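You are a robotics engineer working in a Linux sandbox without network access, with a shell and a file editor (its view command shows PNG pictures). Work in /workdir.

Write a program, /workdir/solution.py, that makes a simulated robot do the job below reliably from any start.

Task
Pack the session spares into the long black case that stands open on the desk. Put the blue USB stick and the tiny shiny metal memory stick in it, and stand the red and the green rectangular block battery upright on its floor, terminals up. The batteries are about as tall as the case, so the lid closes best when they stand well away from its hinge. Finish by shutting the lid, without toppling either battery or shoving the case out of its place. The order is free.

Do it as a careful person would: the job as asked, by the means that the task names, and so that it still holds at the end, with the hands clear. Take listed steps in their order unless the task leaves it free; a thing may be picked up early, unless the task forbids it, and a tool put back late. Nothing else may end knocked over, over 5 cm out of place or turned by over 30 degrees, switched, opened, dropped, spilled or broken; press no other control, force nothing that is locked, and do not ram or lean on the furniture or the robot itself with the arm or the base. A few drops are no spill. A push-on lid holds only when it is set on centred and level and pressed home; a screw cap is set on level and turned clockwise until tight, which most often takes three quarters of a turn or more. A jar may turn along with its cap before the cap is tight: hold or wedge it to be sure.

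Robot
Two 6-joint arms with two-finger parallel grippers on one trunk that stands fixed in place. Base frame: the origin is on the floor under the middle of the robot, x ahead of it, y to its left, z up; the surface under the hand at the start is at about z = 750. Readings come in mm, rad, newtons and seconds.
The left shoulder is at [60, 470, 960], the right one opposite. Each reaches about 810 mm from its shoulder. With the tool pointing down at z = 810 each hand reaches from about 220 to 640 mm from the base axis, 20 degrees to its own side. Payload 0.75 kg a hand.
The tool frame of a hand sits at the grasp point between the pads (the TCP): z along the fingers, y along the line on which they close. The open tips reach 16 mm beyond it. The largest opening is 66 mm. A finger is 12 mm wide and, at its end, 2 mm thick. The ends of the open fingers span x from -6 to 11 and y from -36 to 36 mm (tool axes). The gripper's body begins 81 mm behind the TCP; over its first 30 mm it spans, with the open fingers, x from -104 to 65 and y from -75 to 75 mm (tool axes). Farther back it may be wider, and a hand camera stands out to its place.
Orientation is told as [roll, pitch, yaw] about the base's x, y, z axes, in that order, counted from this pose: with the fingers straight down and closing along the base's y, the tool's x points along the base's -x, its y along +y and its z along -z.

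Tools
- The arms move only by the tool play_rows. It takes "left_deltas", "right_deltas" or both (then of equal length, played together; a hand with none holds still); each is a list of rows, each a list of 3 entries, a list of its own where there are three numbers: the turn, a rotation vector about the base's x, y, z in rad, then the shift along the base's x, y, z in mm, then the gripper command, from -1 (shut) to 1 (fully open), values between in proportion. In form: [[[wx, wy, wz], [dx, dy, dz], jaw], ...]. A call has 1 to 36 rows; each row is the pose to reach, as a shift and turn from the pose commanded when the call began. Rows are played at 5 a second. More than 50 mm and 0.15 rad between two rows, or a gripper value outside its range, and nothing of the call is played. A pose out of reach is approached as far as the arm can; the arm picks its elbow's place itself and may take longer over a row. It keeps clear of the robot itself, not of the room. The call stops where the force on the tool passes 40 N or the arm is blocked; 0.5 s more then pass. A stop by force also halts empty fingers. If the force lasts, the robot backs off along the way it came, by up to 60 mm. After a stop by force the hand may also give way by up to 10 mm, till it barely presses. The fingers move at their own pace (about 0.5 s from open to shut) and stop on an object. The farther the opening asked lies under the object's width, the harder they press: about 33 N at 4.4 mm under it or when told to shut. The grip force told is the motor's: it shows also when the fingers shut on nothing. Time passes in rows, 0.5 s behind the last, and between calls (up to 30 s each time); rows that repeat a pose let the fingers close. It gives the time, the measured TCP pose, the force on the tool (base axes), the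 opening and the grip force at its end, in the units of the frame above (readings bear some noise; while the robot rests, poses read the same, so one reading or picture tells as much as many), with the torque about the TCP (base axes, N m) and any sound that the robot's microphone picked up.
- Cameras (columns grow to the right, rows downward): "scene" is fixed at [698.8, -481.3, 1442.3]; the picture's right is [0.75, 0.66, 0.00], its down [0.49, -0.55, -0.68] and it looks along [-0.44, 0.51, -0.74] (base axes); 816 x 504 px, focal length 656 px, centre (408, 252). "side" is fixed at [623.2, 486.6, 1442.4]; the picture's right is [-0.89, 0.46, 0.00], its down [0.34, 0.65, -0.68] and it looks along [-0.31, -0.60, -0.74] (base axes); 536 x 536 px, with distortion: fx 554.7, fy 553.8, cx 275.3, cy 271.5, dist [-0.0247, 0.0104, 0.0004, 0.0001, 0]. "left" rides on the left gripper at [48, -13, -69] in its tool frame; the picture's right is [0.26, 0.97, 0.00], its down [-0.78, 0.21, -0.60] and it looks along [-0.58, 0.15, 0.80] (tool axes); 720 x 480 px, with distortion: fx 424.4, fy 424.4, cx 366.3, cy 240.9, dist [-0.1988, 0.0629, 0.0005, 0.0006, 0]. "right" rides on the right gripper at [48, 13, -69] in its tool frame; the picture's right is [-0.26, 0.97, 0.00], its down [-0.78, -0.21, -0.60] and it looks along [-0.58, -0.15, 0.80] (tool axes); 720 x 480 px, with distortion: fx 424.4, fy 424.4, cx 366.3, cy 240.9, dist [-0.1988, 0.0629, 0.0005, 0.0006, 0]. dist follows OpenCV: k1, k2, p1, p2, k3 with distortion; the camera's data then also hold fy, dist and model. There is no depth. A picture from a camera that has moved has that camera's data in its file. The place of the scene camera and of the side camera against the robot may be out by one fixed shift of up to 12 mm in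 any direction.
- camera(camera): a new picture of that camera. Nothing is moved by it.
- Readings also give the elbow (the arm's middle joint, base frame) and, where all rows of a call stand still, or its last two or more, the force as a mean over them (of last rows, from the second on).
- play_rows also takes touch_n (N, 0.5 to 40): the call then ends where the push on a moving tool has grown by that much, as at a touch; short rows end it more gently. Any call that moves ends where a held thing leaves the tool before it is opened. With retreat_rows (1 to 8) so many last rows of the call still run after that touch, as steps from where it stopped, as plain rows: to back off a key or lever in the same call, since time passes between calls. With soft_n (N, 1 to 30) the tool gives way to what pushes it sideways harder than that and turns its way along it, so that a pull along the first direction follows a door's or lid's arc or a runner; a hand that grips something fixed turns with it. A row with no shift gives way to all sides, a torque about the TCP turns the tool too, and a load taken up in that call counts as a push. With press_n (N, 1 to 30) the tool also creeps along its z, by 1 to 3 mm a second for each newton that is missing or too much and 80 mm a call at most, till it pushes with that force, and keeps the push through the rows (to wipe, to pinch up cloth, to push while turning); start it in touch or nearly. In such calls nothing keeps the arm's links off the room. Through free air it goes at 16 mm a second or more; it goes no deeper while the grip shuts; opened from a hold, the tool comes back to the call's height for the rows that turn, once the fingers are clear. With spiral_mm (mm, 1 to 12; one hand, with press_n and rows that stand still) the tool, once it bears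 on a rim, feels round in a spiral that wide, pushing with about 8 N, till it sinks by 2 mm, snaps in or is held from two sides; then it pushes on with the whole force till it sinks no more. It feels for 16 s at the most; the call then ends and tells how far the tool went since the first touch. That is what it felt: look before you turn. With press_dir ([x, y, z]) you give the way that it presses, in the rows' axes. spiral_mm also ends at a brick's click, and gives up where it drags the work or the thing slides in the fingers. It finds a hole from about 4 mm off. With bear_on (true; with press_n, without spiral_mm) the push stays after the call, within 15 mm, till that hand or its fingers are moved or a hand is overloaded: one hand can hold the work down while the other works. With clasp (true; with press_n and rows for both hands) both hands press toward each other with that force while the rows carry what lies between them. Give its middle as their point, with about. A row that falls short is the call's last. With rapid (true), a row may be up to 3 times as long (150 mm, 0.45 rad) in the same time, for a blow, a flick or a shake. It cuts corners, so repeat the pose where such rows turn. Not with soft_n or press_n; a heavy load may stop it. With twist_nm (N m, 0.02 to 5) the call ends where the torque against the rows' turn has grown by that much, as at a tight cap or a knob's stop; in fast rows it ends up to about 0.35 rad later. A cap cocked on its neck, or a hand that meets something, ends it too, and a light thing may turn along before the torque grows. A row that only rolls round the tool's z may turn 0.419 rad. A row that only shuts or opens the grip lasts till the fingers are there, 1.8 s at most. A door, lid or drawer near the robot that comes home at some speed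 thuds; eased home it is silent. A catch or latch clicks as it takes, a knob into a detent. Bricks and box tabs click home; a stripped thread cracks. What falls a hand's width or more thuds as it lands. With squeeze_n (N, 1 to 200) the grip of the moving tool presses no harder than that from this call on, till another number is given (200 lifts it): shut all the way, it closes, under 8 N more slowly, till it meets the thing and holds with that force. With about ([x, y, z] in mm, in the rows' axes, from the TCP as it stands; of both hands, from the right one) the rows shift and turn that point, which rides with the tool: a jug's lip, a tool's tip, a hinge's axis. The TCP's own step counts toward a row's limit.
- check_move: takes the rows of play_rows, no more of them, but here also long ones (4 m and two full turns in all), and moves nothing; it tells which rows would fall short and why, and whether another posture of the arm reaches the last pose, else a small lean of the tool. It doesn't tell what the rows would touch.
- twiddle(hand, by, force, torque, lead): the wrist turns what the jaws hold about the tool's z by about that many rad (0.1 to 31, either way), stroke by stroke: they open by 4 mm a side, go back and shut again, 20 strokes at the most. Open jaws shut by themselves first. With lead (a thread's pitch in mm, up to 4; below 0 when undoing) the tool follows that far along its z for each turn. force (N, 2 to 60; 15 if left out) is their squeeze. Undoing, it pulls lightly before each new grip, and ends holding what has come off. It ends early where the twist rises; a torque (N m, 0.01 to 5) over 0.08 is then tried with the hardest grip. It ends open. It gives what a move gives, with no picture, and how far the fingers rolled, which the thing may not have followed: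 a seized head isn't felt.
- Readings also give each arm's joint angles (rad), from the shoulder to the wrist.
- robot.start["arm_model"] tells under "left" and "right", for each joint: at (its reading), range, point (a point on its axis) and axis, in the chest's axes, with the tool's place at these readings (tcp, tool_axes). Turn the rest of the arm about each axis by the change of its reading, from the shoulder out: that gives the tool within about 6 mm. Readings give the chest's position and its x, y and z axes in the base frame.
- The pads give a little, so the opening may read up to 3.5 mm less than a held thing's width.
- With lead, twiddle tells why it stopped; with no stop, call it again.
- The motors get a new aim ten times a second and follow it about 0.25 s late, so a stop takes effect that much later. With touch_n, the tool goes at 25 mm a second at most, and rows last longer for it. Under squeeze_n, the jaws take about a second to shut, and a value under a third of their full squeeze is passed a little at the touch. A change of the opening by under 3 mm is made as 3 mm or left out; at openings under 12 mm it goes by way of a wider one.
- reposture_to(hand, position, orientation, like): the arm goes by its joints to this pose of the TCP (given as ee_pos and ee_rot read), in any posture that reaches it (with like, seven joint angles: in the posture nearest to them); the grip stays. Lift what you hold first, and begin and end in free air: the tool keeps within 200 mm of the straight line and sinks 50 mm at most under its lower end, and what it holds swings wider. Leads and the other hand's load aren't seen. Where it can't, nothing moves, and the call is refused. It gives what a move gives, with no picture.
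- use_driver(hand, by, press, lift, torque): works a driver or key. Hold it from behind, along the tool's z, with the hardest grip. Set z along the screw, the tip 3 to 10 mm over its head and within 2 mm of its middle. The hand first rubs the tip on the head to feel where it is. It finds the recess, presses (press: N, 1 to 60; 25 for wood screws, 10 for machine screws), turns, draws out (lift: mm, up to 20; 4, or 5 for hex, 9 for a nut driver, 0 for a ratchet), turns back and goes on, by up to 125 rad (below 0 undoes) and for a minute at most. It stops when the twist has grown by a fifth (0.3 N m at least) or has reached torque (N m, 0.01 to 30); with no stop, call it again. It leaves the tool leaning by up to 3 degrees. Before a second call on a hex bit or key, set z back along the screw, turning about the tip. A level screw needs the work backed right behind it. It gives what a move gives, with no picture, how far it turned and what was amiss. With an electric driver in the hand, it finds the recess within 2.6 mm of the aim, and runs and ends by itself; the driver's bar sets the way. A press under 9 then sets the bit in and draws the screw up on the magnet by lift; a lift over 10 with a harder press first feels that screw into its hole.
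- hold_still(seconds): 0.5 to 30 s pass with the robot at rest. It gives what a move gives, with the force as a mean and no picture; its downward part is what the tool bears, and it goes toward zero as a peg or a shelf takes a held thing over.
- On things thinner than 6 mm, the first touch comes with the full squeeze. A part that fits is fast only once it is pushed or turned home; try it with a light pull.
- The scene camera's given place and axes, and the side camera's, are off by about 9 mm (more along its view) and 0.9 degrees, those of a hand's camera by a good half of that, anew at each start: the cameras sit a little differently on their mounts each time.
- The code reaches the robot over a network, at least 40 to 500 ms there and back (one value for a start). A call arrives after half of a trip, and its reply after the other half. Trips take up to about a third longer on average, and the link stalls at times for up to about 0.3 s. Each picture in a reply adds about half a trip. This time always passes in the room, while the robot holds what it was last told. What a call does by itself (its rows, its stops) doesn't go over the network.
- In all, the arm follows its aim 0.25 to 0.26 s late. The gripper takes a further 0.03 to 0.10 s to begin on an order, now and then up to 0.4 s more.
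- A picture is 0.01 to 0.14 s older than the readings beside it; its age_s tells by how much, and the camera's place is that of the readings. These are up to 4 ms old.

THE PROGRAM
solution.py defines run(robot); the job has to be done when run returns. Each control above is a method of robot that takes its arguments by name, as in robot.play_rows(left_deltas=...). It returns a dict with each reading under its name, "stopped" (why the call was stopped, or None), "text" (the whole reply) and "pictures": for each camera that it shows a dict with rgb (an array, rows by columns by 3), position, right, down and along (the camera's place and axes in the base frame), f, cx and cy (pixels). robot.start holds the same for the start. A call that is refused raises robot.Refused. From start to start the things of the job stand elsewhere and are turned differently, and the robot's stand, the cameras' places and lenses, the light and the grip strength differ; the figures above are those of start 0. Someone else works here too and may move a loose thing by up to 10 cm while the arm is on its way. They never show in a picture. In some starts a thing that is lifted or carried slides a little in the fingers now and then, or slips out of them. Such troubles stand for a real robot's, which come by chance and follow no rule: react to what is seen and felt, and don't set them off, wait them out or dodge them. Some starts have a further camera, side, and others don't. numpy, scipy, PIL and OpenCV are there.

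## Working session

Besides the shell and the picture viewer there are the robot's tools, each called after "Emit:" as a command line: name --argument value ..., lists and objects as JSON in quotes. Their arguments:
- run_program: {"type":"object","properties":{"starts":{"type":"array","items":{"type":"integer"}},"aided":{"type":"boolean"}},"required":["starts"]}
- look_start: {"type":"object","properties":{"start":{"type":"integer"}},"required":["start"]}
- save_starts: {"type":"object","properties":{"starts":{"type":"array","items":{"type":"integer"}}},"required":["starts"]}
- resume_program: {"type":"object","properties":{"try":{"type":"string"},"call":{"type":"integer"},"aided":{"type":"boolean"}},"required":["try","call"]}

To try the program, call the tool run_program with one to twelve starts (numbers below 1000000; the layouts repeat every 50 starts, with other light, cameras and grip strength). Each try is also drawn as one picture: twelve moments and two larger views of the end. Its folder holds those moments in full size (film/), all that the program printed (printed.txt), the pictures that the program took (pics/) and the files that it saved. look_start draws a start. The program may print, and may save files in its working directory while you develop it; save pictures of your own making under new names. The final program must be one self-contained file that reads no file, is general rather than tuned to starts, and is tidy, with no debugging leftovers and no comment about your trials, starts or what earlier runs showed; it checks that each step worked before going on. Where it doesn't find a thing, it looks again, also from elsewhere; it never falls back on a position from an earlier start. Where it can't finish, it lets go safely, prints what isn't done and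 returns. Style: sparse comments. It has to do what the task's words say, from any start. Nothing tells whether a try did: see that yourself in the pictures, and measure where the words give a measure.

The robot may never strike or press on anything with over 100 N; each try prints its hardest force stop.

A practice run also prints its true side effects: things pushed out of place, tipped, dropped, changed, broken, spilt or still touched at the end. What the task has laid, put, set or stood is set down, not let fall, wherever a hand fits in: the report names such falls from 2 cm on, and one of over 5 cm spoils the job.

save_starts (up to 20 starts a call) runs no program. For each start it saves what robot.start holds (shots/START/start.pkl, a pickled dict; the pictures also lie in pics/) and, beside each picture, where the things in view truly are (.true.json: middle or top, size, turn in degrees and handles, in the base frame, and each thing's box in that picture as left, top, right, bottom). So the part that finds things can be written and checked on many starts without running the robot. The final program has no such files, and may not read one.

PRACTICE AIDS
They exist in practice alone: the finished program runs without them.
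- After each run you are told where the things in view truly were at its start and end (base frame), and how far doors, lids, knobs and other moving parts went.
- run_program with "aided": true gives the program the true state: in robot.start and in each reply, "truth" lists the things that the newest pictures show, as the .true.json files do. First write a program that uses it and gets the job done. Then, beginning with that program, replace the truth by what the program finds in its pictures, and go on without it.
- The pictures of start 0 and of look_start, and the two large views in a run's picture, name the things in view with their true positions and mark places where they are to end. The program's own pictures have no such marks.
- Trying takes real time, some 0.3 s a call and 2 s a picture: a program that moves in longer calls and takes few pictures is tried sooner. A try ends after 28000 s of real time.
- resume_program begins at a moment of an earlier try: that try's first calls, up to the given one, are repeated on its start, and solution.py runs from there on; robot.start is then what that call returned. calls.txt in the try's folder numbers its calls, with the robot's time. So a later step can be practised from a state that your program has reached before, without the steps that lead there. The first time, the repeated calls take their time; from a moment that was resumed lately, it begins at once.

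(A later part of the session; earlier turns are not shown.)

```bash
cd /workdir && cat src/c_rig.py src/d_scene.py
```

```text
class Rig:
    """Moves the arms along paths of true joint angles, and takes calibrated pictures."""

    # how far a joint trails its command: by friction, and by its share of the hand's weight
    FRICTION = np.array([3, 16.5, 6.5, 2.4, 3, 4]) / 1000
    SAG = np.array([0, -16, -3, -19, -14, 0]) / 1000

    def __init__(self, robot):
        self.robot, self.reading = robot, robot.start
        self.arms = {name: Arm(name, robot.start) for name in HANDS}
        self.calibration = Calibration(self.arms)
        self.fixed = [name for name in robot.start["pictures"] if name not in HANDS]
        self.clicked = False
        for arm in self.arms.values():
            arm.opening, arm.way = WIDEST, np.zeros(6)
            self.track(arm)
        for name in HANDS:
            self.calibration.add(View(name, robot.start["pictures"][name], self.reading, self.arms[name]))

    def track(self, arm):
        """Reckon the commanded pose from the readings of an arm that rests in free air."""
        arm.goal = joints_of(self.reading, arm)
        arm.command = arm.goal + self.FRICTION * arm.way + self.SAG * arm.moments(arm.goal)

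    def joints(self, arm):
        q = joints_of(self.reading, arm)
        return q + arm.offsets(q)

    def pose(self, arm):
        return arm.chain(self.joints(arm))[:2]

    def other(self, arm):
        return next(other for other in self.arms.values() if other is not arm)

    def gap(self, arm):
        return self.reading[arm.name + "_finger_gap"]

    def push(self, arm):
        return self.reading[arm.name + "_contact_force"][2]

    def commands(self, arm, path, step):
        """Commanded joint angles, row by row, that make the arm follow a path."""
        commands, way = [arm.command], arm.way
        goals = resample(arm, np.vstack([arm.goal, path - arm.offsets(path)]), step, min(step / 200, 0.11))
        for goal, change in zip(goals[1:], np.diff(goals, axis=0)):
            way = np.clip(way + change / 0.002, -1, 1)
            commands.append(goal + self.FRICTION * way + self.SAG * arm.moments(goal))
        arm.goal, arm.way = goals[-1], way
        return resample(arm, np.array(commands), 45, 0.135)[1:]

    def send(self, rows, **options):
        try:
            self.reading = self.robot.play_rows(**{arm.name + "_deltas": rows[arm] for arm in rows}, **options)
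        except self.robot.Refused as refusal:
            raise Trouble(f"a move was refused: {refusal}")
        self.clicked |= "click" in str(self.reading.get("heard"))
        if self.reading["stopped"]:
            for arm in rows:
                arm.goal = arm.command = joints_of(self.reading, arm)
                arm.way = np.clip(-self.SAG * arm.moments(arm.goal) / self.FRICTION, -1, 1)
            raise Trouble(self.reading["stopped"])

    def move(self, paths, step=25.0, touching=False, **options):
        """Play paths, with rows at most step mm apart; a move that ends touching keeps its push."""
        if not all(np.isfinite(path).all() for path in paths.values()):
            raise Trouble("a pose is out of reach")
        commands = {arm: self.commands(arm, np.atleast_2d(path), step) for arm, path in paths.items()}
        count = max(map(len, commands.values())) + 1
        for first in range(0, count, 36):
            rows = {}
            for arm, qs in commands.items():
                part = qs[np.minimum(np.arange(first, min(first + 36, count)), len(qs) - 1)]
                R, p = arm.chain(np.vstack([arm.command, part]))[:2]
                turns, shifts = turn_of(R[1:] @ R[0].T), p[1:] - p[0]
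                rows[arm] = [[list(w), list(d), jaw_of(arm.opening)] for w, d in zip(turns, shifts)]
                arm.command = part[-1]
            self.send(rows, **options)
            for arm in paths:
                if np.linalg.norm(arm.chain(arm.command)[1] - read_pose(self.reading, arm)[1]) > 65:
                    self.track(arm)
                    raise Trouble(f"the {arm.name} arm fell short")
        if not touching:
            for arm in paths:
                self.track(arm)

    def settle(self, arm, q, within=1.2):
        R, p = arm.chain(q)[:2]
        for _ in range(3):
            now_R, now_p = self.pose(arm)
            if np.linalg.norm(now_p - p) < within and np.linalg.norm(turn_of(now_R @ R.T)) < within / 100:
                break
            self.move({arm: q}, 8)

    def grip(self, arm, opening, rows=3):
        openings = np.r_[np.linspace(self.gap(arm), opening, rows + 1)[1:], opening]
        arm.opening = opening
        self.send({arm: [[[0.0] * 3, [0.0] * 3, jaw_of(width)] for width in openings]})

    def look(self, name, refine=True):
        picture = self.robot.camera(camera=name)["pictures"][name]
        view = View(name, picture, self.reading, self.arms.get(name))
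        self.calibration.add(view)
        if refine and view.arm:
            self.calibration.refine(view)
        return view

    def rest(self, arm):
        return arm.solve(aimed(-45 * arm.side), np.array([320, 380 * arm.side, DESK + 215]))

    def survey(self):
        """Look at the desk from several sides, calibrate with the pictures, and return those that could be placed."""
        arms, views = list(self.arms.values()), self.calibration.views
        calibrated = bool(self.calibration.matches)
        first = len(views) * calibrated
        for x, y, yaw, pitch in ((370, 230, 0, 0), (310, 250, 85, 0), (450, 250, 85, 0), (560, 230, 150, -20)):
            self.move({arm: arm.solve(aimed(-yaw * arm.side, 0, pitch), np.array([x, y * arm.side, DESK + 215]))
                       for arm in arms})
            for name in HANDS:
                self.look(name, calibrated)
        self.move({arm: self.rest(arm) for arm in arms})
        for name in list(HANDS) + self.fixed:
            self.look(name, calibrated)
        if calibrated:
            return views[first:]
        self.calibration.restart()
        return [view for i, view in enumerate(views) if self.calibration.support(i)]


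def jaw_of(opening):
    return float(np.clip(2 * opening / WIDEST - 1, -1, 1))


def resample(arm, path, step, angle):
    """A path of joint angles, filled in so that the tool's steps stay under a length and an angle."""
    R, p = arm.chain(path)[:2]
    turns = np.linalg.norm(turn_of(R[1:] @ R[:-1].transpose(0, 2, 1)), axis=1)
    turns = np.maximum(turns, 0.7 * np.abs(np.diff(path, axis=0)).max(1))
    counts = np.maximum(np.linalg.norm(np.diff(p, axis=0), axis=1) / step, turns / angle).astype(int) + 1
    return np.vstack([path[:1]] + [np.linspace(a, b, n + 1)[1:] for a, b, n in zip(path, path[1:], counts)])


FLOOR, RIM = DESK + 5, DESK + 52
HINGE = np.array([50.0, 0.0, RIM])
LID_WIDTH, LID_OPEN = 104.0, np.radians(115)
CELL = 6
SURE = 0.45


def outline_of(half):
    """Points on a block's twelve edges: place, direction, the two faces met there, and length stood for."""
    rows = []
    for k in range(3):
        along, b, c = np.roll(np.eye(3), -k, 0)
        count = min(int(half[k] / 3.5) + 1, 10)
        for t, first, second in product(0.85 * ((2 * np.arange(count) + 1) / count - 1), (b, -b), (c, -c)):
            rows.append(np.r_[(t * along + first + second) * half, along, first, second, 2 * half[k] / count])
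    rows = np.array(rows)
    return rows[:, :3], rows[:, 3:6], rows[:, 6:9], rows[:, 9:12], rows[:, 12]


def contrast(view, box, outline, paint, reach, behind_case):
    """How much more paint lies inside than outside of a block's outline, by point; with weights and normals."""
    points, along, first, second, length = outline
    eye = (view.t - box.centre)[:, None] @ box.R
    normals = np.cross(along, unit(points - eye))
    on_outline = (dot(first, eye - points) > 0) != (dot(second, eye - points) > 0)
    weight = length * np.linalg.norm(normals, axis=-1) * on_outline
    normals = unit(normals) * np.sign(dot(normals, first + second))[..., None]
    to_camera = box.R.transpose(0, 2, 1) @ view.R
    local = (points - eye) @ to_camera
    pixels = view.pixels(local)
    outward = view.pixels(local + normals @ to_camera) - pixels
    scale = np.linalg.norm(outward, axis=-1, keepdims=True)
    weight = weight * np.minimum(scale[..., 0], 3) * (sample(view.clear, pixels) > 0)
    if behind_case:
        weight = weight * (sample(view.depth, pixels / 3) > local[..., 2] - 3)
    outward = unit(outward) * np.maximum(reach * scale, 1.5)
    shades = sample(view.paints[paint], pixels + np.multiply.outer([-1, -0.4, 0.4, 1], outward)).astype(float)
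    return (shades[0] + shades[1] - shades[2] - shades[3]) / 510, weight, normals


def crisp(slope, cross_slope, length):
    """How much of a stretch of this length along each row is a sharp edge."""
    edge = ramp(slope - 2 * cross_slope - ndimage.grey_opening(slope, (5, 1)), 0, 0.02)
    return np.abs(ndimage.uniform_filter(ndimage.maximum_filter(edge, (2 + (length < 20), 1)), (1, length - 3)))


def roughness(view, box):
    """How uneven the end of a battery is that its z points to: over 1 with terminals, under 1 without, 1 if unseen."""
    points = np.insert(np.mgrid[-40:41, -32:33].transpose(1, 2, 0) / 2, 2, 22, 2) @ box.R.T + box.centre
    pixels = view.project(points)
    if unit(view.t - points[40, 32]) @ box.R[:, 2] < 0.45 or sample(view.clear, pixels).mean() < 0.8:
        return 1
    face = np.log(sample(blur(view.rgb.astype(np.float32), 0.9), pixels) + 12)
    return cv2.blur(np.abs(blur(face, 1.6) - blur(face, 3.2)).max(-1), (19, 37))[28:-28, 20:-20].min() / 0.031


class Fit:
    """Fits blocks, made from a few numbers by a function, to the outlines of one paint in several views."""

    def __init__(self, blocks, views, paint, behind_case=True, lowest=0.0):
        self.blocks, self.views, self.paint, self.behind_case, self.lowest = blocks, views, paint, behind_case, lowest
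        self.outlines = None

    def terms(self, guesses, reach):
        boxes = self.blocks(guesses)
        self.outlines = self.outlines or [outline_of(box.half) for box in boxes]
        terms = []
        for box, outline in zip(boxes, self.outlines):
            high = box.centre[:, 2:] + box.R[:, 2] @ outline[0].T > self.lowest
            for view in self.views:
                rise, weight, normals = contrast(view, box, outline, self.paint, reach, self.behind_case)
                terms.append((rise, weight * high, normals))
        return [np.concatenate(part, 1) for part in zip(*terms)]

    def scores(self, guesses, reach):
        rise, weight, _ = self.terms(guesses, reach)
        return dot(rise, weight) / (weight.sum(1) + 0.3 * weight.sum(1).max() + 10)

    def best(self, guesses, reach):
        return guesses[self.scores(guesses, reach).argmax()]

    def polish(self, guess, steps, reaches):
        """Climb by ever finer steps; steps are given for a reach of one mm."""
        moves = combinations(*[[0, -1, 1]] * len(guess)).T
        moves = moves[np.abs(moves).sum(1) <= 3] * steps
        for reach in reaches:
            for _ in range(6):
                before, guess = guess, self.best(guess + reach * moves, max(reach, 1.5))
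                if np.array_equal(before, guess):
                    break
        return guess

    def quality(self, guess):
        """From 0 to 1: how well the outline shows, its worst side counting for half."""
        rise, weight, normals = (part[0] for part in self.terms(guess[None], 4.0))
        sides = np.hstack([normals[:, :2], -normals[:, :2]]).argmax(1)
        by_side = (np.bincount(sides, rise * weight, 4) + 2) / (np.bincount(sides, weight, 4) + 5)
        return (rise @ weight / (weight.sum() + 15) + by_side.min()) / 2


class Case:
    """The case: its x runs from the front to the hinge, and its lid's angle is 0 when shut."""

    def __init__(self, numbers):
        x, y, yaw, self.angle = self.numbers = np.asarray(numbers, float)
        self.R, self.p = yawed(yaw), np.array([x, y, 0 * x]).T

    def opened(self, angle):
        return self if angle is None else Case([*self.numbers[:3], angle])

    def point(self, local):
        return np.asarray(local, float) @ self.R.T + self.p

    def local(self, points):
        return (points - self.p) @ self.R

    def body(self):
        return Box([0, 0, (DESK + RIM) / 2], [100, 220, RIM - DESK]).moved(self.R, self.p)

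    def lid(self):
        shut = Box([-LID_WIDTH / 2, 0, 3], [LID_WIDTH, 220, 6])
        return shut.moved(pitched(self.angle), HINGE).moved(self.R, self.p)

    def walls(self):
        walls = [Box([47.5 * a, 107.5 * b, (DESK + RIM) / 2], [5 + 95 * abs(b), 5 + 215 * abs(a), RIM - DESK])
                 for a, b in ((1, 0), (-1, 0), (0, 1), (0, -1))]
        return [wall.moved(self.R, self.p) for wall in walls]

    def holds(self, points):
        return (np.abs((points[..., :2] - self.p[:2]) @ self.R[:2, :2]) < [46, 106]).all(-1)


class Thing:
    """One of the things to pack. shown is the size of its upper part that has the paint."""

    def __init__(self, name, paint, size, shown, standing=False):
        self.name, self.paint, self.standing = name, paint, standing
        self.size, self.shown = np.array(size, float), shown
        self.postures = [np.eye(3), rolled(np.pi / 2), pitched(np.pi / 2)][:3 if standing else 1]
        self.box, self.tries = None, 0
        self.packed = self.tumbled = self.doubtful = False

    def height(self, posture):
        return np.abs(posture[2]) @ self.size

    def posture(self):
        return max(self.postures, key=lambda posture: abs(posture[2] @ self.box.R[2]))

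    def toppled(self):
        return self.standing and self.box.R[2, 2] < 0.5

    def settled(self, box, base):
        """Its block after it is let go on a level; a stick let go at a slant lies down flat."""
        R = box.R if self.standing else yawed(np.arctan2(box.R[1, 0], box.R[0, 0]))
        return Box([*box.centre[:2], base + self.height(R) / 2], self.size, R)


class Scene:
    """What is known of the desk, from the views."""

    def __init__(self, rig):
        self.rig, self.case, self.case_pixels, self.clutter = rig, None, {}, None
        self.caution, self.tolerance, self.lid_handled, self.battery_side = 1.0, 0.025, False, 0
        self.things = [Thing("the red battery", "red", [26, 18, 48], [25.5, 17, 46], True),
                       Thing("the green battery", "green", [26, 18, 48], [25, 17, 46], True),
                       Thing("the USB stick", "blue", [70, 18, 9], [44, 16.5, 2]),
                       Thing("the memory stick", "grey", [40, 12, 5], [39.5, 11.5, 0.2])]

    def mask_robot(self, view):
        solids = []
        for arm in self.rig.arms.values():
            if arm is not view.arm:
                q = joints_of(view.reading, arm)
                R, p, _, points = arm.chain(q + arm.offsets(q))
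                gap = view.reading[arm.name + "_finger_gap"]
                parts = [finger_points(gap, side) for side in (-1, 1)] + [box.corners() for box in GRIPPER]
                solids += [part @ R.T + p for part in parts]
                solids += [np.vstack([points[k] + 38 * CUBE, points[k + 1] + 38 * CUBE]) for k in (1, 2, 3)]
        clear = ~(view.own_fingers(8) | view.cover(solids, 3))
        view.clear = cv2.erode(clear.astype(np.uint8), disk(3), borderValue=0)
        rows, cols = np.mgrid[:clear.shape[0]:3, :clear.shape[1]:3]
        view.sight = view.rays(np.c_[cols.ravel(), rows.ravel()]).reshape(rows.shape + (3,)).astype(np.float32)

    def mask_case(self, view):
        depth = np.min([box.entry(view.t, view.sight) for box in self.case.walls() + [self.case.lid()]], axis=0)
        view.depth = cv2.erode(depth.astype(np.float32), disk(1))

    def find_case(self, views):
        def tops(guesses):
            case = Case(guesses.T)
            return [Box([0, 0, RIM - 1], [100, 220, 2]).moved(case.R, case.p), case.lid()]

        def blocks(guesses):
            case = Case(guesses.T)
            return [case.body().grown(-0.75), case.lid().grown(-0.75)]

        rough, fine = Fit(tops, views, "grey", False), Fit(blocks, views, "black", False, RIM - 7)
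        grid = combinations(np.arange(240, 621, 20), np.arange(-200, 201, 20), [-0.3, 0, 0.3], [LID_OPEN]).T
        steps = [1, 1, 0.006, 0.012 * self.lid_handled]
        if self.case and not self.case_moved(views):
            guess = self.case.numbers
        else:
            nearby = combinations(np.arange(-66, 67, 6), np.arange(-24, 25, 8), [-0.05, 0, 0.05], [0]).T
            guess = fine.best(rough.polish(rough.best(grid, 22), steps, [12, 6, 3]) + nearby, 6)
        guess = fine.polish(guess, steps, [6, 3, 1.5, 0.7])
        say("case", guess * [1, 1, 57.3, 57.3], 100 * fine.scores(guess[None], 4.0)[0])
        if fine.scores(guess[None], 4.0)[0] < 0.05:
            raise Trouble("the open case was not found")
        before, self.case = self.case, Case(guess)
        for thing in self.things:
            if thing.packed:
                thing.box = thing.box.moved(before.R.T, -before.p @ before.R).moved(self.case.R, self.case.p)
        self.case_pixels = {view.name: view.cover([self.case.body().corners()]) * view.clear
                            * (view.paints["black"] > 128) for view in views if not view.arm}

    def case_moved(self, views):
        """Whether the fixed cameras now see the desk where they saw the case."""
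        bared = total = 0
        for view in views:
            if view.name in self.case_pixels:
                watched = cv2.erode(self.case_pixels[view.name], disk(3)) * view.clear > 0
                bared += (np.max(list(view.paints.values()), axis=0)[watched] < 100).sum()
                total += watched.sum()
        say("watch", 100 * bared / (total + 500), total)
        return bared > self.tolerance * (total + 500)

    def lid_down(self, views):
        """Whether the catch has clicked, or the lid hides the batteries that stand in the case."""
        shows = []
        for view, thing in product(views, [thing for thing in self.things if thing.packed and thing.standing]):
            top = view.cover([thing.box.corners()[1::2] - 3 * UP], 2) & (view.clear > 0)
            shows.append((view.paints[thing.paint][top] > 128).sum() > 0.2 * top.sum() + 10)
        say("shows", np.int32(shows))
        return self.rig.clicked or (shows and not any(shows))

    def fit_thing(self, thing, posture, spot, views):
        """The thing in one posture near a spot: how well it fits, from 0 to 1, and its block."""
        inside = self.case.holds(spot)
        base, height = FLOOR if inside else DESK, thing.height(posture)
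        level = base + (height / 2 - posture[2, 2] if thing.standing else 0.6 * height)
        fit = Fit(lambda g: [Box(np.insert(g[:, :2], 2, level, 1), thing.shown, yawed(g[:, 2]) @ posture)],
                  views, thing.paint, lowest=inside * (base + height - 20))
        guess = np.r_[spot[:2], 0]
        for reach, count, finer in ((7, 8, [3.5, 1.75]), (3, 12, [1.5, 0.75, 0.5])):
            nearby = combinations([-reach, 0, reach], [-reach, 0, reach], np.arange(count) * np.pi / count).T
            guess = fit.polish(fit.best(guess + nearby, reach), [1, 1, 0.05], finer)
        box = Box([*guess[:2], base + height / 2], thing.size, yawed(guess[2]) @ posture)
        bonus = 0.3 * self.terminals(thing, box, views) if inside and height > 40 else 0
        return fit.quality(guess) + bonus, box

    def trace(self, thing, views):
        """Like fit_thing, for bare metal on the case's floor, of which only the crisp edges show."""
        length, width = np.int32(thing.size[:2] // 2)
        grid = np.insert(np.mgrid[-115:116, -115:116].transpose(1, 2, 0), 2, FLOOR + thing.size[2], 2)
        found, others = [(0, None)], [other.box for other in self.things if other.box and other is not thing]
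        for view in views:
            if view.t[2] > FLOOR + 220:
                continue
            light = blur(colours_of(view.rgb.astype(np.float32) + 12)[0], 1.2)
            for R in yawed(np.radians(np.arange(0, 180, 4))):
                points = grid @ R.T + self.case.p
                pixels = view.project(points)
                floor = sample(view.clear, pixels) * self.case.holds(points)
                along, across = np.abs(np.gradient(sample(light, pixels))) * floor
                ends, sides = crisp(along, across, 2 * width), crisp(across.T, along.T, 2 * length).T
                score = np.sqrt(np.roll(sides, width, 1) * np.roll(sides, -width, 1))
                score *= (1 + np.roll(ends, length, 0) + np.roll(ends, -length, 0)) / 3
                points = points.reshape(-1, 3)
                score = score.ravel() * np.all([box.distance(points.T) > 4 for box in others], axis=0)
                centre = points[score.argmax()] - thing.size[2] / 2 * UP
                found.append((score.max() - 0.1, Box(centre, thing.size, R)))
        return max(found, key=lambda item: item[0])

    def refit(self, thing, views):
        """How well a thing shows where it is thought to be, and its block as seen."""
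        if thing.paint == "grey" and self.case.holds(thing.box.centre):
            return self.trace(thing, views)
        quality, box = self.fit_thing(thing, thing.posture(), thing.box.centre, views)
        return quality, box if box.R[:, 2] @ thing.box.R[:, 2] > 0 else box.flipped()

    def terminals(self, thing, box, views):
        """From 0 to 1: how clearly both terminals show on the end of a battery that its z points to."""
        top = box.centre + 22 * box.R[:, 2]
        marks = [[x + dx, dy, 0] for x in (-6.4, 6.4) for dx, dy in ((0, 0), (1.2, 0), (-1.2, 0), (0, 1.2), (0, -1.2))]
        marks += [[x, y, 0] for x in (-7, 0, 7) for y in (-6, 6)]
        x, y, yaw = combinations(range(-9, 10), range(-9, 10), [-0.2, 0, 0.2])
        points = top + (marks @ yawed(yaw) + np.c_[x, y, 0 * x][:, None]) @ box.R.T
        scores = []
        for view in views:
            pixels, depth = view.project(points), (top - view.t) @ view.R[:, 2]
            in_sight = depth < min(sample(view.depth, view.project(top) / 3) + 5, 240)
            if in_sight and sample(view.clear, pixels).mean() > 0.8 and unit(view.t - top) @ box.R[:, 2] > 0.45:
                light, warm, red = colours_of(sample(blur(view.rgb.astype(np.float32), 0.9), pixels))
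                tints = tint_of(warm, red) * (1 if thing.paint == "red" else -1)
                around, odd = np.sort(tints[:, 10:], 1), np.abs(light - np.median(light[:, 10:], 1)[:, None])
                paler = (around[:, 1] - tints[:, :10].reshape(-1, 2, 5).mean(-1).max(1)) / (np.abs(around[:, 3]) + 0.15)
                shining = odd[:, :10].reshape(-1, 2, 5).mean(-1).min(1) - 2 * odd[:, 10:].mean(1)
                marked = np.maximum(ramp(paler, 0, 0.7), 0.3 * ramp(shining, 0, 0.15))
                scores.append((marked * sample(view.paints[thing.paint], pixels[:, 10:]).mean(1) / 255).max())
        say('terminals', scores)
        return max(scores, default=0)

    def spots(self, paint, level, views):
        """Small patches of a paint on a level plane, the likeliest first."""
        total, weight = np.zeros(MAP_SHAPE, np.float32), np.full(MAP_SHAPE, 0.5, np.float32)
        for view in views:
            seen = view.clear * cv2.resize((view.reach(level) < view.depth).astype(np.uint8), view.clear.shape[::-1])
            total += view.flatten(view.paints[paint] * seen, level) / np.float32(255)
            weight += view.flatten(seen, level)
        share = (total / weight) ** 2
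        patchy = blur(share, 4) - (2 if paint == "grey" else 1) * blur(share, 13)
        peaks = np.argwhere((patchy == cv2.dilate(patchy, np.ones((25, 25)))) & (patchy > 0.03))
        peaks = peaks[np.argsort(-patchy[tuple(peaks.T)])] + MAP_ORIGIN
        return peaks[np.linalg.norm(peaks - self.case.p[:2], axis=1) < 520]

    def search(self, thing, views):
        """The block of the best candidate for a thing; None if there is no good one."""
        metal = thing.paint == "grey"
        found = [self.trace(thing, views) if metal else (0, None)]
        for posture in thing.postures:
            spots = self.spots(thing.paint, DESK + 0.65 * thing.height(posture), views)
            spots = spots[~self.case.holds(spots)][:12] if metal else spots[:3]
            found += [self.fit_thing(thing, posture, spot, views) for spot in spots]
        quality, box = max(found, key=lambda item: item[0])
        say("find", thing.name, [(q, b and b.centre) for q, b in sorted(found, key=lambda item: -item[0])[:2]])
        return box if quality > SURE + 0.1 * metal else None

    def map_clutter(self, views):
        """Distances to whatever else stands on the desk, on a coarse grid: space that no view sees the desk through."""
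        known = [box.corners() for box in [self.case.body(), self.case.lid()] + [t.box for t in self.things if t.box]]
        marks = []
        for view in views:
            odd = np.max([view.paints[name] for name in ("grey", "red", "green")], axis=0) > 70
            odd &= view.paints["blue"] < 128
            fresh = view.clear * ~view.cover(known, 6)
            marks.append(np.dstack([fresh * odd, fresh * ~odd]).astype(np.uint8))

        def votes(height):
            cells = np.s_[CELL // 2::CELL, CELL // 2::CELL]
            return np.moveaxis(sum(view.flatten(mark, DESK + height)[cells] for view, mark in zip(views, marks)), -1, 0)

        odd, bare = votes(0)
        patches = ndimage.label((bare > 1) & (bare > 3 * odd))[0]
        desk = (patches == 1 + np.bincount(patches.ravel())[1:].argmax()).astype(np.uint8)
        below = desk = cv2.erode(cv2.fillConvexPoly(0 * desk, cv2.convexHull(cv2.findNonZero(desk)), 1), disk(2))
        front = MAP_ORIGIN[0] + CELL * np.median(desk.argmax(0)[desk.any(0)])
        for view, mark in zip(views, marks):
            on_desk = view.t[0] + view.sight[..., 0] * view.reach(DESK) > front
            mark *= cv2.resize(on_desk.astype(np.uint8), mark.shape[1::-1])[..., None]
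        levels = []
        for height in CELL * np.arange(0.5, 22):
            odd, bare = votes(height)
            levels.append((odd >= 2) & (odd > (1.5 if height < 40 else 4) * bare) & (below * desk > 0))
            below = cv2.dilate(np.any(levels[-3:], axis=0).astype(np.uint8), disk(1))
        filled = np.logical_or.accumulate(levels[::-1])[::-1]
        self.clutter = CELL * (ndimage.distance_transform_edt(~np.pad(filled, ((0, 12), (0, 0), (0, 0)))) - 0.5)

    def clutter_distance(self, columns):
        x, y, z = ((columns - np.float32([*MAP_ORIGIN, DESK])[:, None]) / CELL).astype(np.int32)
        return self.clutter.ravel()[np.ravel_multi_index((z, x, y), self.clutter.shape, "clip")]
```

```bash
cd /workdir && cat src/e_plan.py
```

```text
PLINTH = Box([0, 0, 780], [320, 1400, 110])
LONGEST_SPAN = 588.0
HOVER, LOOSE, EMPTY, SLIDE = 65.0, 9.0, 2.0, 24.0
ASTRIDE = 28.0
LID_LOW, LID_PLAY = np.radians(9), np.radians(5)


def probes(load, step, caution):
    """Points on the hand and its load: place, share of the opening that shifts it, and margin to keep."""
    rows = []
    for side in (-1, 1):
        finger = finger_points(0, side, step)
        rows.append(np.insert(np.vstack([finger, finger.reshape(2, -1, 3).mean(0)]), 3, side / 2, 1))
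    rows = np.vstack(rows + [np.insert(box.surface(3.6 * step), 3, 0, 1) for box in GRIPPER])
    rows = np.c_[rows, 1.5 + 0.07 * caution * (TIP_Z - rows[:, 2])]
    return np.vstack([rows] + ([np.insert(load.surface(1.4 * step), [3, 3], [0, 1.5], 1)] if load else []))


class Space:
    """Tells how freely an arm, maybe with a load, moves among the things on the desk."""

    def __init__(self, scene, arm, thing=None, load=None, lid_angle=None, lid=True):
        self.scene, self.arm = scene, arm
        self.fine, self.coarse = probes(load, 5, scene.caution), probes(load, 22, scene.caution)
        other = scene.rig.pose(scene.rig.other(arm))
        self.solids = [PLINTH] + [box.moved(*other).grown(15) for box in GRIPPER]
        self.solids += [item.box for item in scene.things if item.box and item is not thing]
        self.solids += scene.case.walls() + [scene.case.opened(lid_angle).lid()] * lid
        self.bounds = [(corners.min(0) - 35, corners.max(0) + 35) for corners in map(Box.corners, self.solids)]

    def room(self, q, gap, landing=False, rough=False):
        """The least distance to anything, beyond the margins; when landing, the tips and the load may touch down."""
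        points = self.coarse if rough else self.fine
        margins = np.r_[points[:, 4], [34] * 6]
        ground = np.where(landing & (margins < 3.5), -np.inf, DESK - 6 * landing)
        R, p, _, joints = self.arm.chain(q.reshape(-1, 6))
        spread = R[..., 1] * np.broadcast_to(gap, q.shape[:-1]).reshape(-1, 1)
        frames, least = np.concatenate([R, spread[..., None], p[..., None]], 2).swapaxes(0, 1), np.zeros(len(p))
        forearm = np.linspace(joints[:, 4].T, joints[:, 2].T, 6, axis=-1)
        for part in np.array_split(np.arange(len(p)), len(p) * len(points) // 20000 + 1):
            cloud = np.concatenate([frames[:, part] @ np.insert(points[:, :4], 4, 1, 1).T, forearm[:, part]], 2)
            columns = np.float32(cloud).reshape(3, -1)
            distance = self.scene.clutter_distance(columns)
            low, high = columns.min(1, initial=1e4), columns.max(1, initial=-1e4)
            for solid, (start, end) in zip(self.solids, self.bounds):
                if (start < high).all() and (end > low).all():
                    distance = np.minimum(distance, solid.distance(columns))
            least[part] = (np.minimum(distance.reshape(cloud.shape[1:]), cloud[2] - ground) - margins).min(1)
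        return least.reshape(q.shape[:-1])

    def strokes(self, q, gap, costs):
        """Of many short paths, those that are free, the cheapest first, as (cost, index)."""
        def tightness(room):
            return np.where(room > 0, 2.5 * ramp(room, 8, 0) ** 2, np.inf)

        smooth = np.abs(np.diff(q, axis=1)).max((1, 2)) < 0.4
        costs, gap = np.where(smooth, costs + strain(self.arm, q).max(1), np.inf), np.broadcast_to(gap, len(q))
        order, waiting = np.argsort(costs)[:np.isfinite(costs).sum()], []
        # each is checked roughly first, and in full only when it comes to the top
        while len(order) or waiting:
            if len(order) and (not waiting or costs[order[0]] < waiting[0][0]):
                part, order = order[:200], order[200:]
                guesses = costs[part] + tightness(self.room(q[part, -1], gap[part], True, True))
                waiting = sorted(waiting + [(guess, i, False) for guess, i in zip(guesses, part) if guess < np.inf])
                continue
            cost, i, checked = heapq.heappop(waiting)
            if checked:
                yield cost, i
            elif (cost := costs[i] + tightness(self.room(q[i], gap[i], True).min())) < np.inf:
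                heapq.heappush(waiting, (cost, i, True))

    def route(self, start, goal, gap):
        """Joint angles from start to goal, by the shortest and lowest free way through sampled poses."""
        arm, ends = self.arm, np.array([start, goal])
        end_room, end_p = self.room(ends, gap), arm.chain(ends)[1]

        def free(q):
            away = np.linalg.norm(arm.chain(q)[1][:, None] - end_p, axis=-1)
            return self.room(q, gap) > np.minimum(12, (end_room - 1.5 + 0.2 * away).min(1))

        def passable(a, b):
            path = resample(arm, np.array([a, b]), 10, 0.08)
            return np.isfinite(strain(arm, path[1:-1], 0.5)).all() and free(path[::4]).all() and free(path).all()

        random, nodes, known = np.random.default_rng(0), ends, {}
        for count, wide in ((0, 0), (120, 0.6), (400, 1.3)):
            R, p = arm.chain(start + np.clip(random.uniform(-0.3, 1.3, (count, 1)), 0, 1) * (goal - start))[:2]
            q = arm.solve(turn(random.normal(0, 0.2 * wide, (count, 3))) @ R,
                          p + wide * random.uniform([-150, -150, -20], [150, 150, 170], (count, 3)))
            q = q[np.isfinite(strain(arm, q))]
            nodes = np.vstack([nodes, q[free(q)]]) if len(q) else nodes
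            p = arm.chain(nodes)[1]
            lengths = np.linalg.norm(p[:, None] - p, axis=-1) + 60 * np.abs(nodes[:, None] - nodes).max(-1) + 20
            lengths *= 1 + (p[:, None, 2] + p[:, 2] - 2 * DESK) / 400
            for _ in range(250):
                for edge, good in known.items():
                    lengths[edge] *= good
                before, way = dijkstra(lengths, indices=1, return_predecessors=True)[1], [0]
                while before[way[-1]] >= 0:
                    way.append(before[way[-1]])
                if way[-1] != 1:
                    break
                for a, b in zip(way, way[1:]):
                    if (a, b) not in known:
                        known[a, b] = known[b, a] = passable(nodes[a], nodes[b])
                    if not known[a, b]:
                        break
                else:
                    return nodes[way[1:]]
        raise Trouble(f"no free way for the {arm.name} arm")


def strain(arm, q, caution=1.0):
    """A cost for postures near the ends of the arm's range; infinite beyond them."""
    read = q - arm.errors[:6]
    spare = np.minimum(read - arm.range[:, 0], arm.range[:, 1] - read).min(-1)
    bend, pitch = np.moveaxis(((q - arm.zero) * arm.signs)[..., [2, 4]], -1, 0)
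    upper, fore, _ = arm.lengths
    span = np.sqrt(upper ** 2 + fore ** 2 + 2 * upper * fore * np.cos(bend))
    cost = 2 * ramp(span, 520, LONGEST_SPAN) ** 2 + ramp(pitch, 0.7, 0.3) ** 2 + ramp(spare, 0.35, 0.08) ** 2
    return np.where((caution * span < LONGEST_SPAN) & (pitch > 0.3 * caution) & (spare > 0.08 * caution), cost, np.inf)


def travel(scene, arm, paths):
    """The largest turn of a joint from where the arm is now to the start of each path."""
    return np.abs(paths[:, 0] - scene.rig.joints(arm)).max(1)


def straight(arm, R, p, back):
    """Joint angles along straight lines that end at tool poses and begin by a vector back from them."""
    return arm.solve(R[..., None, :, :], p[..., None, :] + np.linspace(1, 0, 6)[:, None] * back[..., None, :])


def lowest(R, points):
    return (points @ R.swapaxes(-1, -2))[..., 2].min(-1)


def tips(gap):
    return np.array([[x, y, TIP_Z] for x in FINGER[0, 1:3] for y in (-gap / 2 - 2, gap / 2 + 2)])


class Grasp:
    """A way to take a thing: the path in, the opening on it, and the thing's width and block in the hand."""

    def __init__(self, arm, thing, path, opening, width, load, cost):
        self.arm, self.thing, self.path, self.opening = arm, thing, path, opening
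        self.width, self.load, self.cost = width, load, cost
        self.posture = thing.box.R


def grasps(scene, arm, thing, lid_angle=None):
    """The ways in which an arm can take a thing, the best first."""
    box = thing.box
    wide, long = sorted(np.argsort(np.abs(box.R[2]))[:2], key=lambda k: box.half[k])
    length, width, height = 2 * box.half[long], 2 * box.half[wide], 2 * np.abs(box.R[2]) @ box.half
    upright, thin = height > length, height < 10
    # the turns, rolls and shifts to try, and how much of each is still easy
    if thin:
        choices, easy = (np.r_[-60:61:12, 90], np.r_[-12:13:6], [0, -11, 11]), (0.6, 7, 14)
    elif upright:
        choices, easy = (np.r_[-30:121:15], [0, -9, 9], [4, 14]), (0.4, 9, 10)
    else:
        choices, easy = ([-30, -15, 0, 15, 30, 90], np.r_[-18:19:9], [0, -9, 9]), (0.4, 9, 14)
    askew, roll, shift, flip, tilt = combinations(*choices, [0, 180], np.arange(-48, 49, 6))
    across = askew > (60 if thin else 45)
    slant = np.radians(askew - 90 * across)
    widths = np.where(across, length, width)
    openings = widths / np.cos(slant) + (12 if thin else 20) * np.abs(np.tan(slant)) + 8 + 8 * scene.caution
    costs = ((np.c_[slant, roll, shift] / easy) ** 2).sum(1) + (tilt / 45) ** 2 + 0.6 * across
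    costs[(openings > WIDEST) | (np.abs(slant) > (1.1 if thin else 0.6))] = np.inf
    costs[thin & across & ((roll != 0) | (shift != 0))] = np.inf
    heading = np.arctan2(box.R[1, long], box.R[0, long]) + np.radians(flip + askew)
    R = yawed(heading) @ rolled(np.radians(roll)) @ pitched(np.radians(tilt)) @ DOWNWARD
    spots = box.centre + np.outer(shift, UP if upright else box.R[:, long])
    p = spots - R @ [TIP_X, 0, TIP_Z - min(height / 3, 10)]
    if not upright:
        p[:, 2] = box.centre[2] - height / 2 + np.clip(0.5 * height - 3, 0, 4) - lowest(R, tips(width + 10))
    q = straight(arm, R, p, -HOVER * R[..., 2])
    costs += 0.15 * travel(scene, arm, q)
    # a toppled battery is taken from its terminals' end, so that it can be stood up
    costs += 3 * thing.toppled() * (1 + R[..., 2] @ box.R[:, 2]) ** 2
    for cost, i in Space(scene, arm, thing, None, lid_angle).strokes(q, openings, costs):
        squared = box.moved(np.eye(3), -spots[i]).moved(yawed(slant[i]), spots[i] - p[i])
        yield Grasp(arm, thing, q[i], openings[i], widths[i], squared.moved(R[i].T, 0), cost)


def set_down(scene, grasp, spots, costs, posture):
    """The best path to put a held thing on one of some spots in a posture, as (cost, path); None if there is none."""
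    arm, thing, load = grasp.arm, grasp.thing, grasp.load
    step, leans = (10, [0]) if thing.standing else (15, [0, -15, 15, -30, 30, -45, 45])
    spot, yaw, lean, along = combinations(range(len(spots)), np.radians(np.arange(0, 360, step)), leans, [0, 1])
    spot = spot.astype(int)
    R = scene.case.R @ yawed(yaw) @ posture @ load.R.T @ pitched(np.radians(lean))
    p = spots[spot] - R @ load.centre
    p[:, 2] = spots[spot, 2] - lowest(R, np.vstack([load.corners(), tips(grasp.width)]))
    back = np.where(along[:, None] > 0, -R[..., 2], UP)
    q = straight(arm, R, p, back * (RIM + SLIDE + 8 - spots[spot, 2:]) / np.maximum(back[:, 2:], 0.3))
    costs = costs[spot] + (lean / 20) ** 2 + 0.1 * along + 0.15 * np.abs(q[:, 0] - grasp.path[0]).max(1)
    costs += 4 * thing.standing * (posture[2, 2] < 0.5) * (1 + R @ load.R[:, 2] @ unit(spots[0] - arm.shoulder))
    costs[(back[:, 2] < 0.5) | (R[:, 2, 2] > -0.4) | (along * back[:, 2] > 0.97)] = np.inf
    space = Space(scene, arm, thing, load, LID_OPEN if scene.case.angle < 1 else None)
    for cost, i in space.strokes(q, grasp.width + LOOSE, costs):
        return cost, q[i]


def berths(scene, thing):
    """Spots on the case's floor and their costs: sticks in one half, batteries in the other and far from the hinge."""
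    x, y = combinations([-22, -18, -14, -10, -6] if thing.standing else [-6, 0, 6], np.arange(-80, 81, 10))
    spots = scene.case.point(np.c_[x, scene.battery_side * y, np.full(len(x), FLOOR)])
    if not thing.standing:
        return spots, (y + 80) / 50, np.eye(3)
    packed = [other for other in scene.things if other.packed]
    costs = (80 - y) / 50 if any(other.standing for other in packed) else ((y - 25) / 14) ** 2
    costs += sum(8 * ramp(other.box.distance(spots.T), 32, 12) for other in packed if not other.standing)
    return spots, costs + ((x + 24) / 14) ** 2, np.eye(3)


def lid_sweep(scene, arm, start, end):
    """The best path of an arm whose fingers slip astride its end of the lid, swing it and slip off."""
    angles = np.r_[np.linspace(start, end + LID_PLAY * (end > start), 13), end]
    flip, dip, veer, radius = combinations([1, -1], np.radians([22, 28, 34]), np.radians(np.r_[-30:31:10]), [88, 78])
    z = np.stack([np.sin(veer) * np.cos(dip), -arm.side * np.cos(veer) * np.cos(dip), -np.sin(dip)], -1)[:, None]
    lids = pitched(np.r_[[start] * 3, angles, [end] * 3])
    outward = arm.side * (103 + np.r_[45, 30, 15, 0 * angles, 15, 30, 45])
    spots = HINGE + 3 * lids[..., 2] - radius[:, None, None] * lids[..., 0] + np.outer(outward, [0, 1, 0])
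    y = unit(lids[..., 2] - z * dot(lids[..., 2], z)[..., None]) * flip[:, None, None]
    R = scene.case.R @ np.stack([np.cross(y, z), y, z + 0 * y], -1)
    q = arm.solve(R, scene.case.point(spots) - R @ [TIP_X, 0, TIP_Z - 11])
    costs = (veer / 0.4) ** 2 + np.abs(dip - 0.49) * 3 + (88 - radius) / 20 + 0.1 * travel(scene, arm, q)
    for cost, i in Space(scene, arm, lid=False).strokes(q, ASTRIDE, costs):
        return cost, q[i]


def drag(scene, arm, thing, lid_angle):
    """The best path on which shut fingertips come down on a stick, draw it out past the case's end and lift off."""
    x, yaw, tilt, roll = combinations([0, 25], np.r_[0:360:15], np.r_[-60:61:10], np.r_[-30:31:10])
    R = yawed(np.radians(yaw)) @ rolled(np.radians(roll)) @ pitched(np.radians(tilt)) @ DOWNWARD
    top = thing.box.centre + thing.box.half[2] * UP
    local = scene.case.local(top)
    y = arm.side * max(195, arm.side * local[1] + 60)
    start = top - 2 * arm.side * scene.case.R[:, 1]
    spots = np.linspace(start, scene.case.point(np.c_[x + min(local[0], 110), y + 0 * x, top[2] + 0 * x]), 12, axis=1)
    spots = spots[:, np.r_[0, 0, 0, :12, 11, 11]] + np.outer(np.r_[6, 6, 6, [0] * 12, 15, 30], UP)
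    spots[:, :2] -= R[:, None, :, 2] * [[HOVER], [HOVER / 2]]
    touch = np.c_[TIP_X - 4 * np.sign(R[:, 2, 0]), -2 * np.sign(R[:, 2, 1]), TIP_Z + 0 * x]
    q = arm.solve(R[:, None], spots - apply(R, touch)[:, None])
    costs = (tilt / 45) ** 2 + (roll / 30) ** 2 + x / 100 + abs(y - local[1]) / 100 + 0.15 * travel(scene, arm, q)
    for cost, i in Space(scene, arm, thing, None, lid_angle).strokes(q, 0, costs):
        return cost, q[i]


def desk_spots(scene, arm, posture):
    """Spots on the desk beside the case that an arm reaches with ease, and their costs."""
    x, y = combinations([-20, 15, 50], [190, 230, 270, 310])
    return scene.case.point(np.c_[x, arm.side * y, np.full(len(x), DESK)]), np.abs(y - 230) / 80, posture


def vantage(scene, point, side):
    """The arm and joint angles for the best sight of a point from a side; None if there are none."""
    yaw, tilt, roll, far = combinations(np.arange(0, 360, 20), np.arange(-30, 31, 15), [-25, 0, 25], [1, 1.5])
    R = yawed(np.radians(yaw)) @ rolled(np.radians(roll)) @ pitched(np.radians(tilt)) @ DOWNWARD
    p = point - far[:, None] * (R @ [-45, 0, 125])
    sight = unit(p + R @ GRIPPER[2].centre - point)
    hidden = np.min([box.entry(point, sight) for box in scene.case.walls() + [scene.case.lid()]], axis=0) < 300
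    options = []
    for arm in scene.rig.arms.values():
        q = np.repeat(arm.solve(R, p)[:, None], 2, 1)
        costs = np.where(hidden, np.inf, 8 * (1 - sight @ side) + 2 * far + 0.2 * travel(scene, arm, q))
        options += [(cost, arm, q[i, 0]) for cost, i in islice(Space(scene, arm).strokes(q, WIDEST + 20, costs), 1)]
    return min(options, key=lambda option: option[0])[1:] if options else None
```

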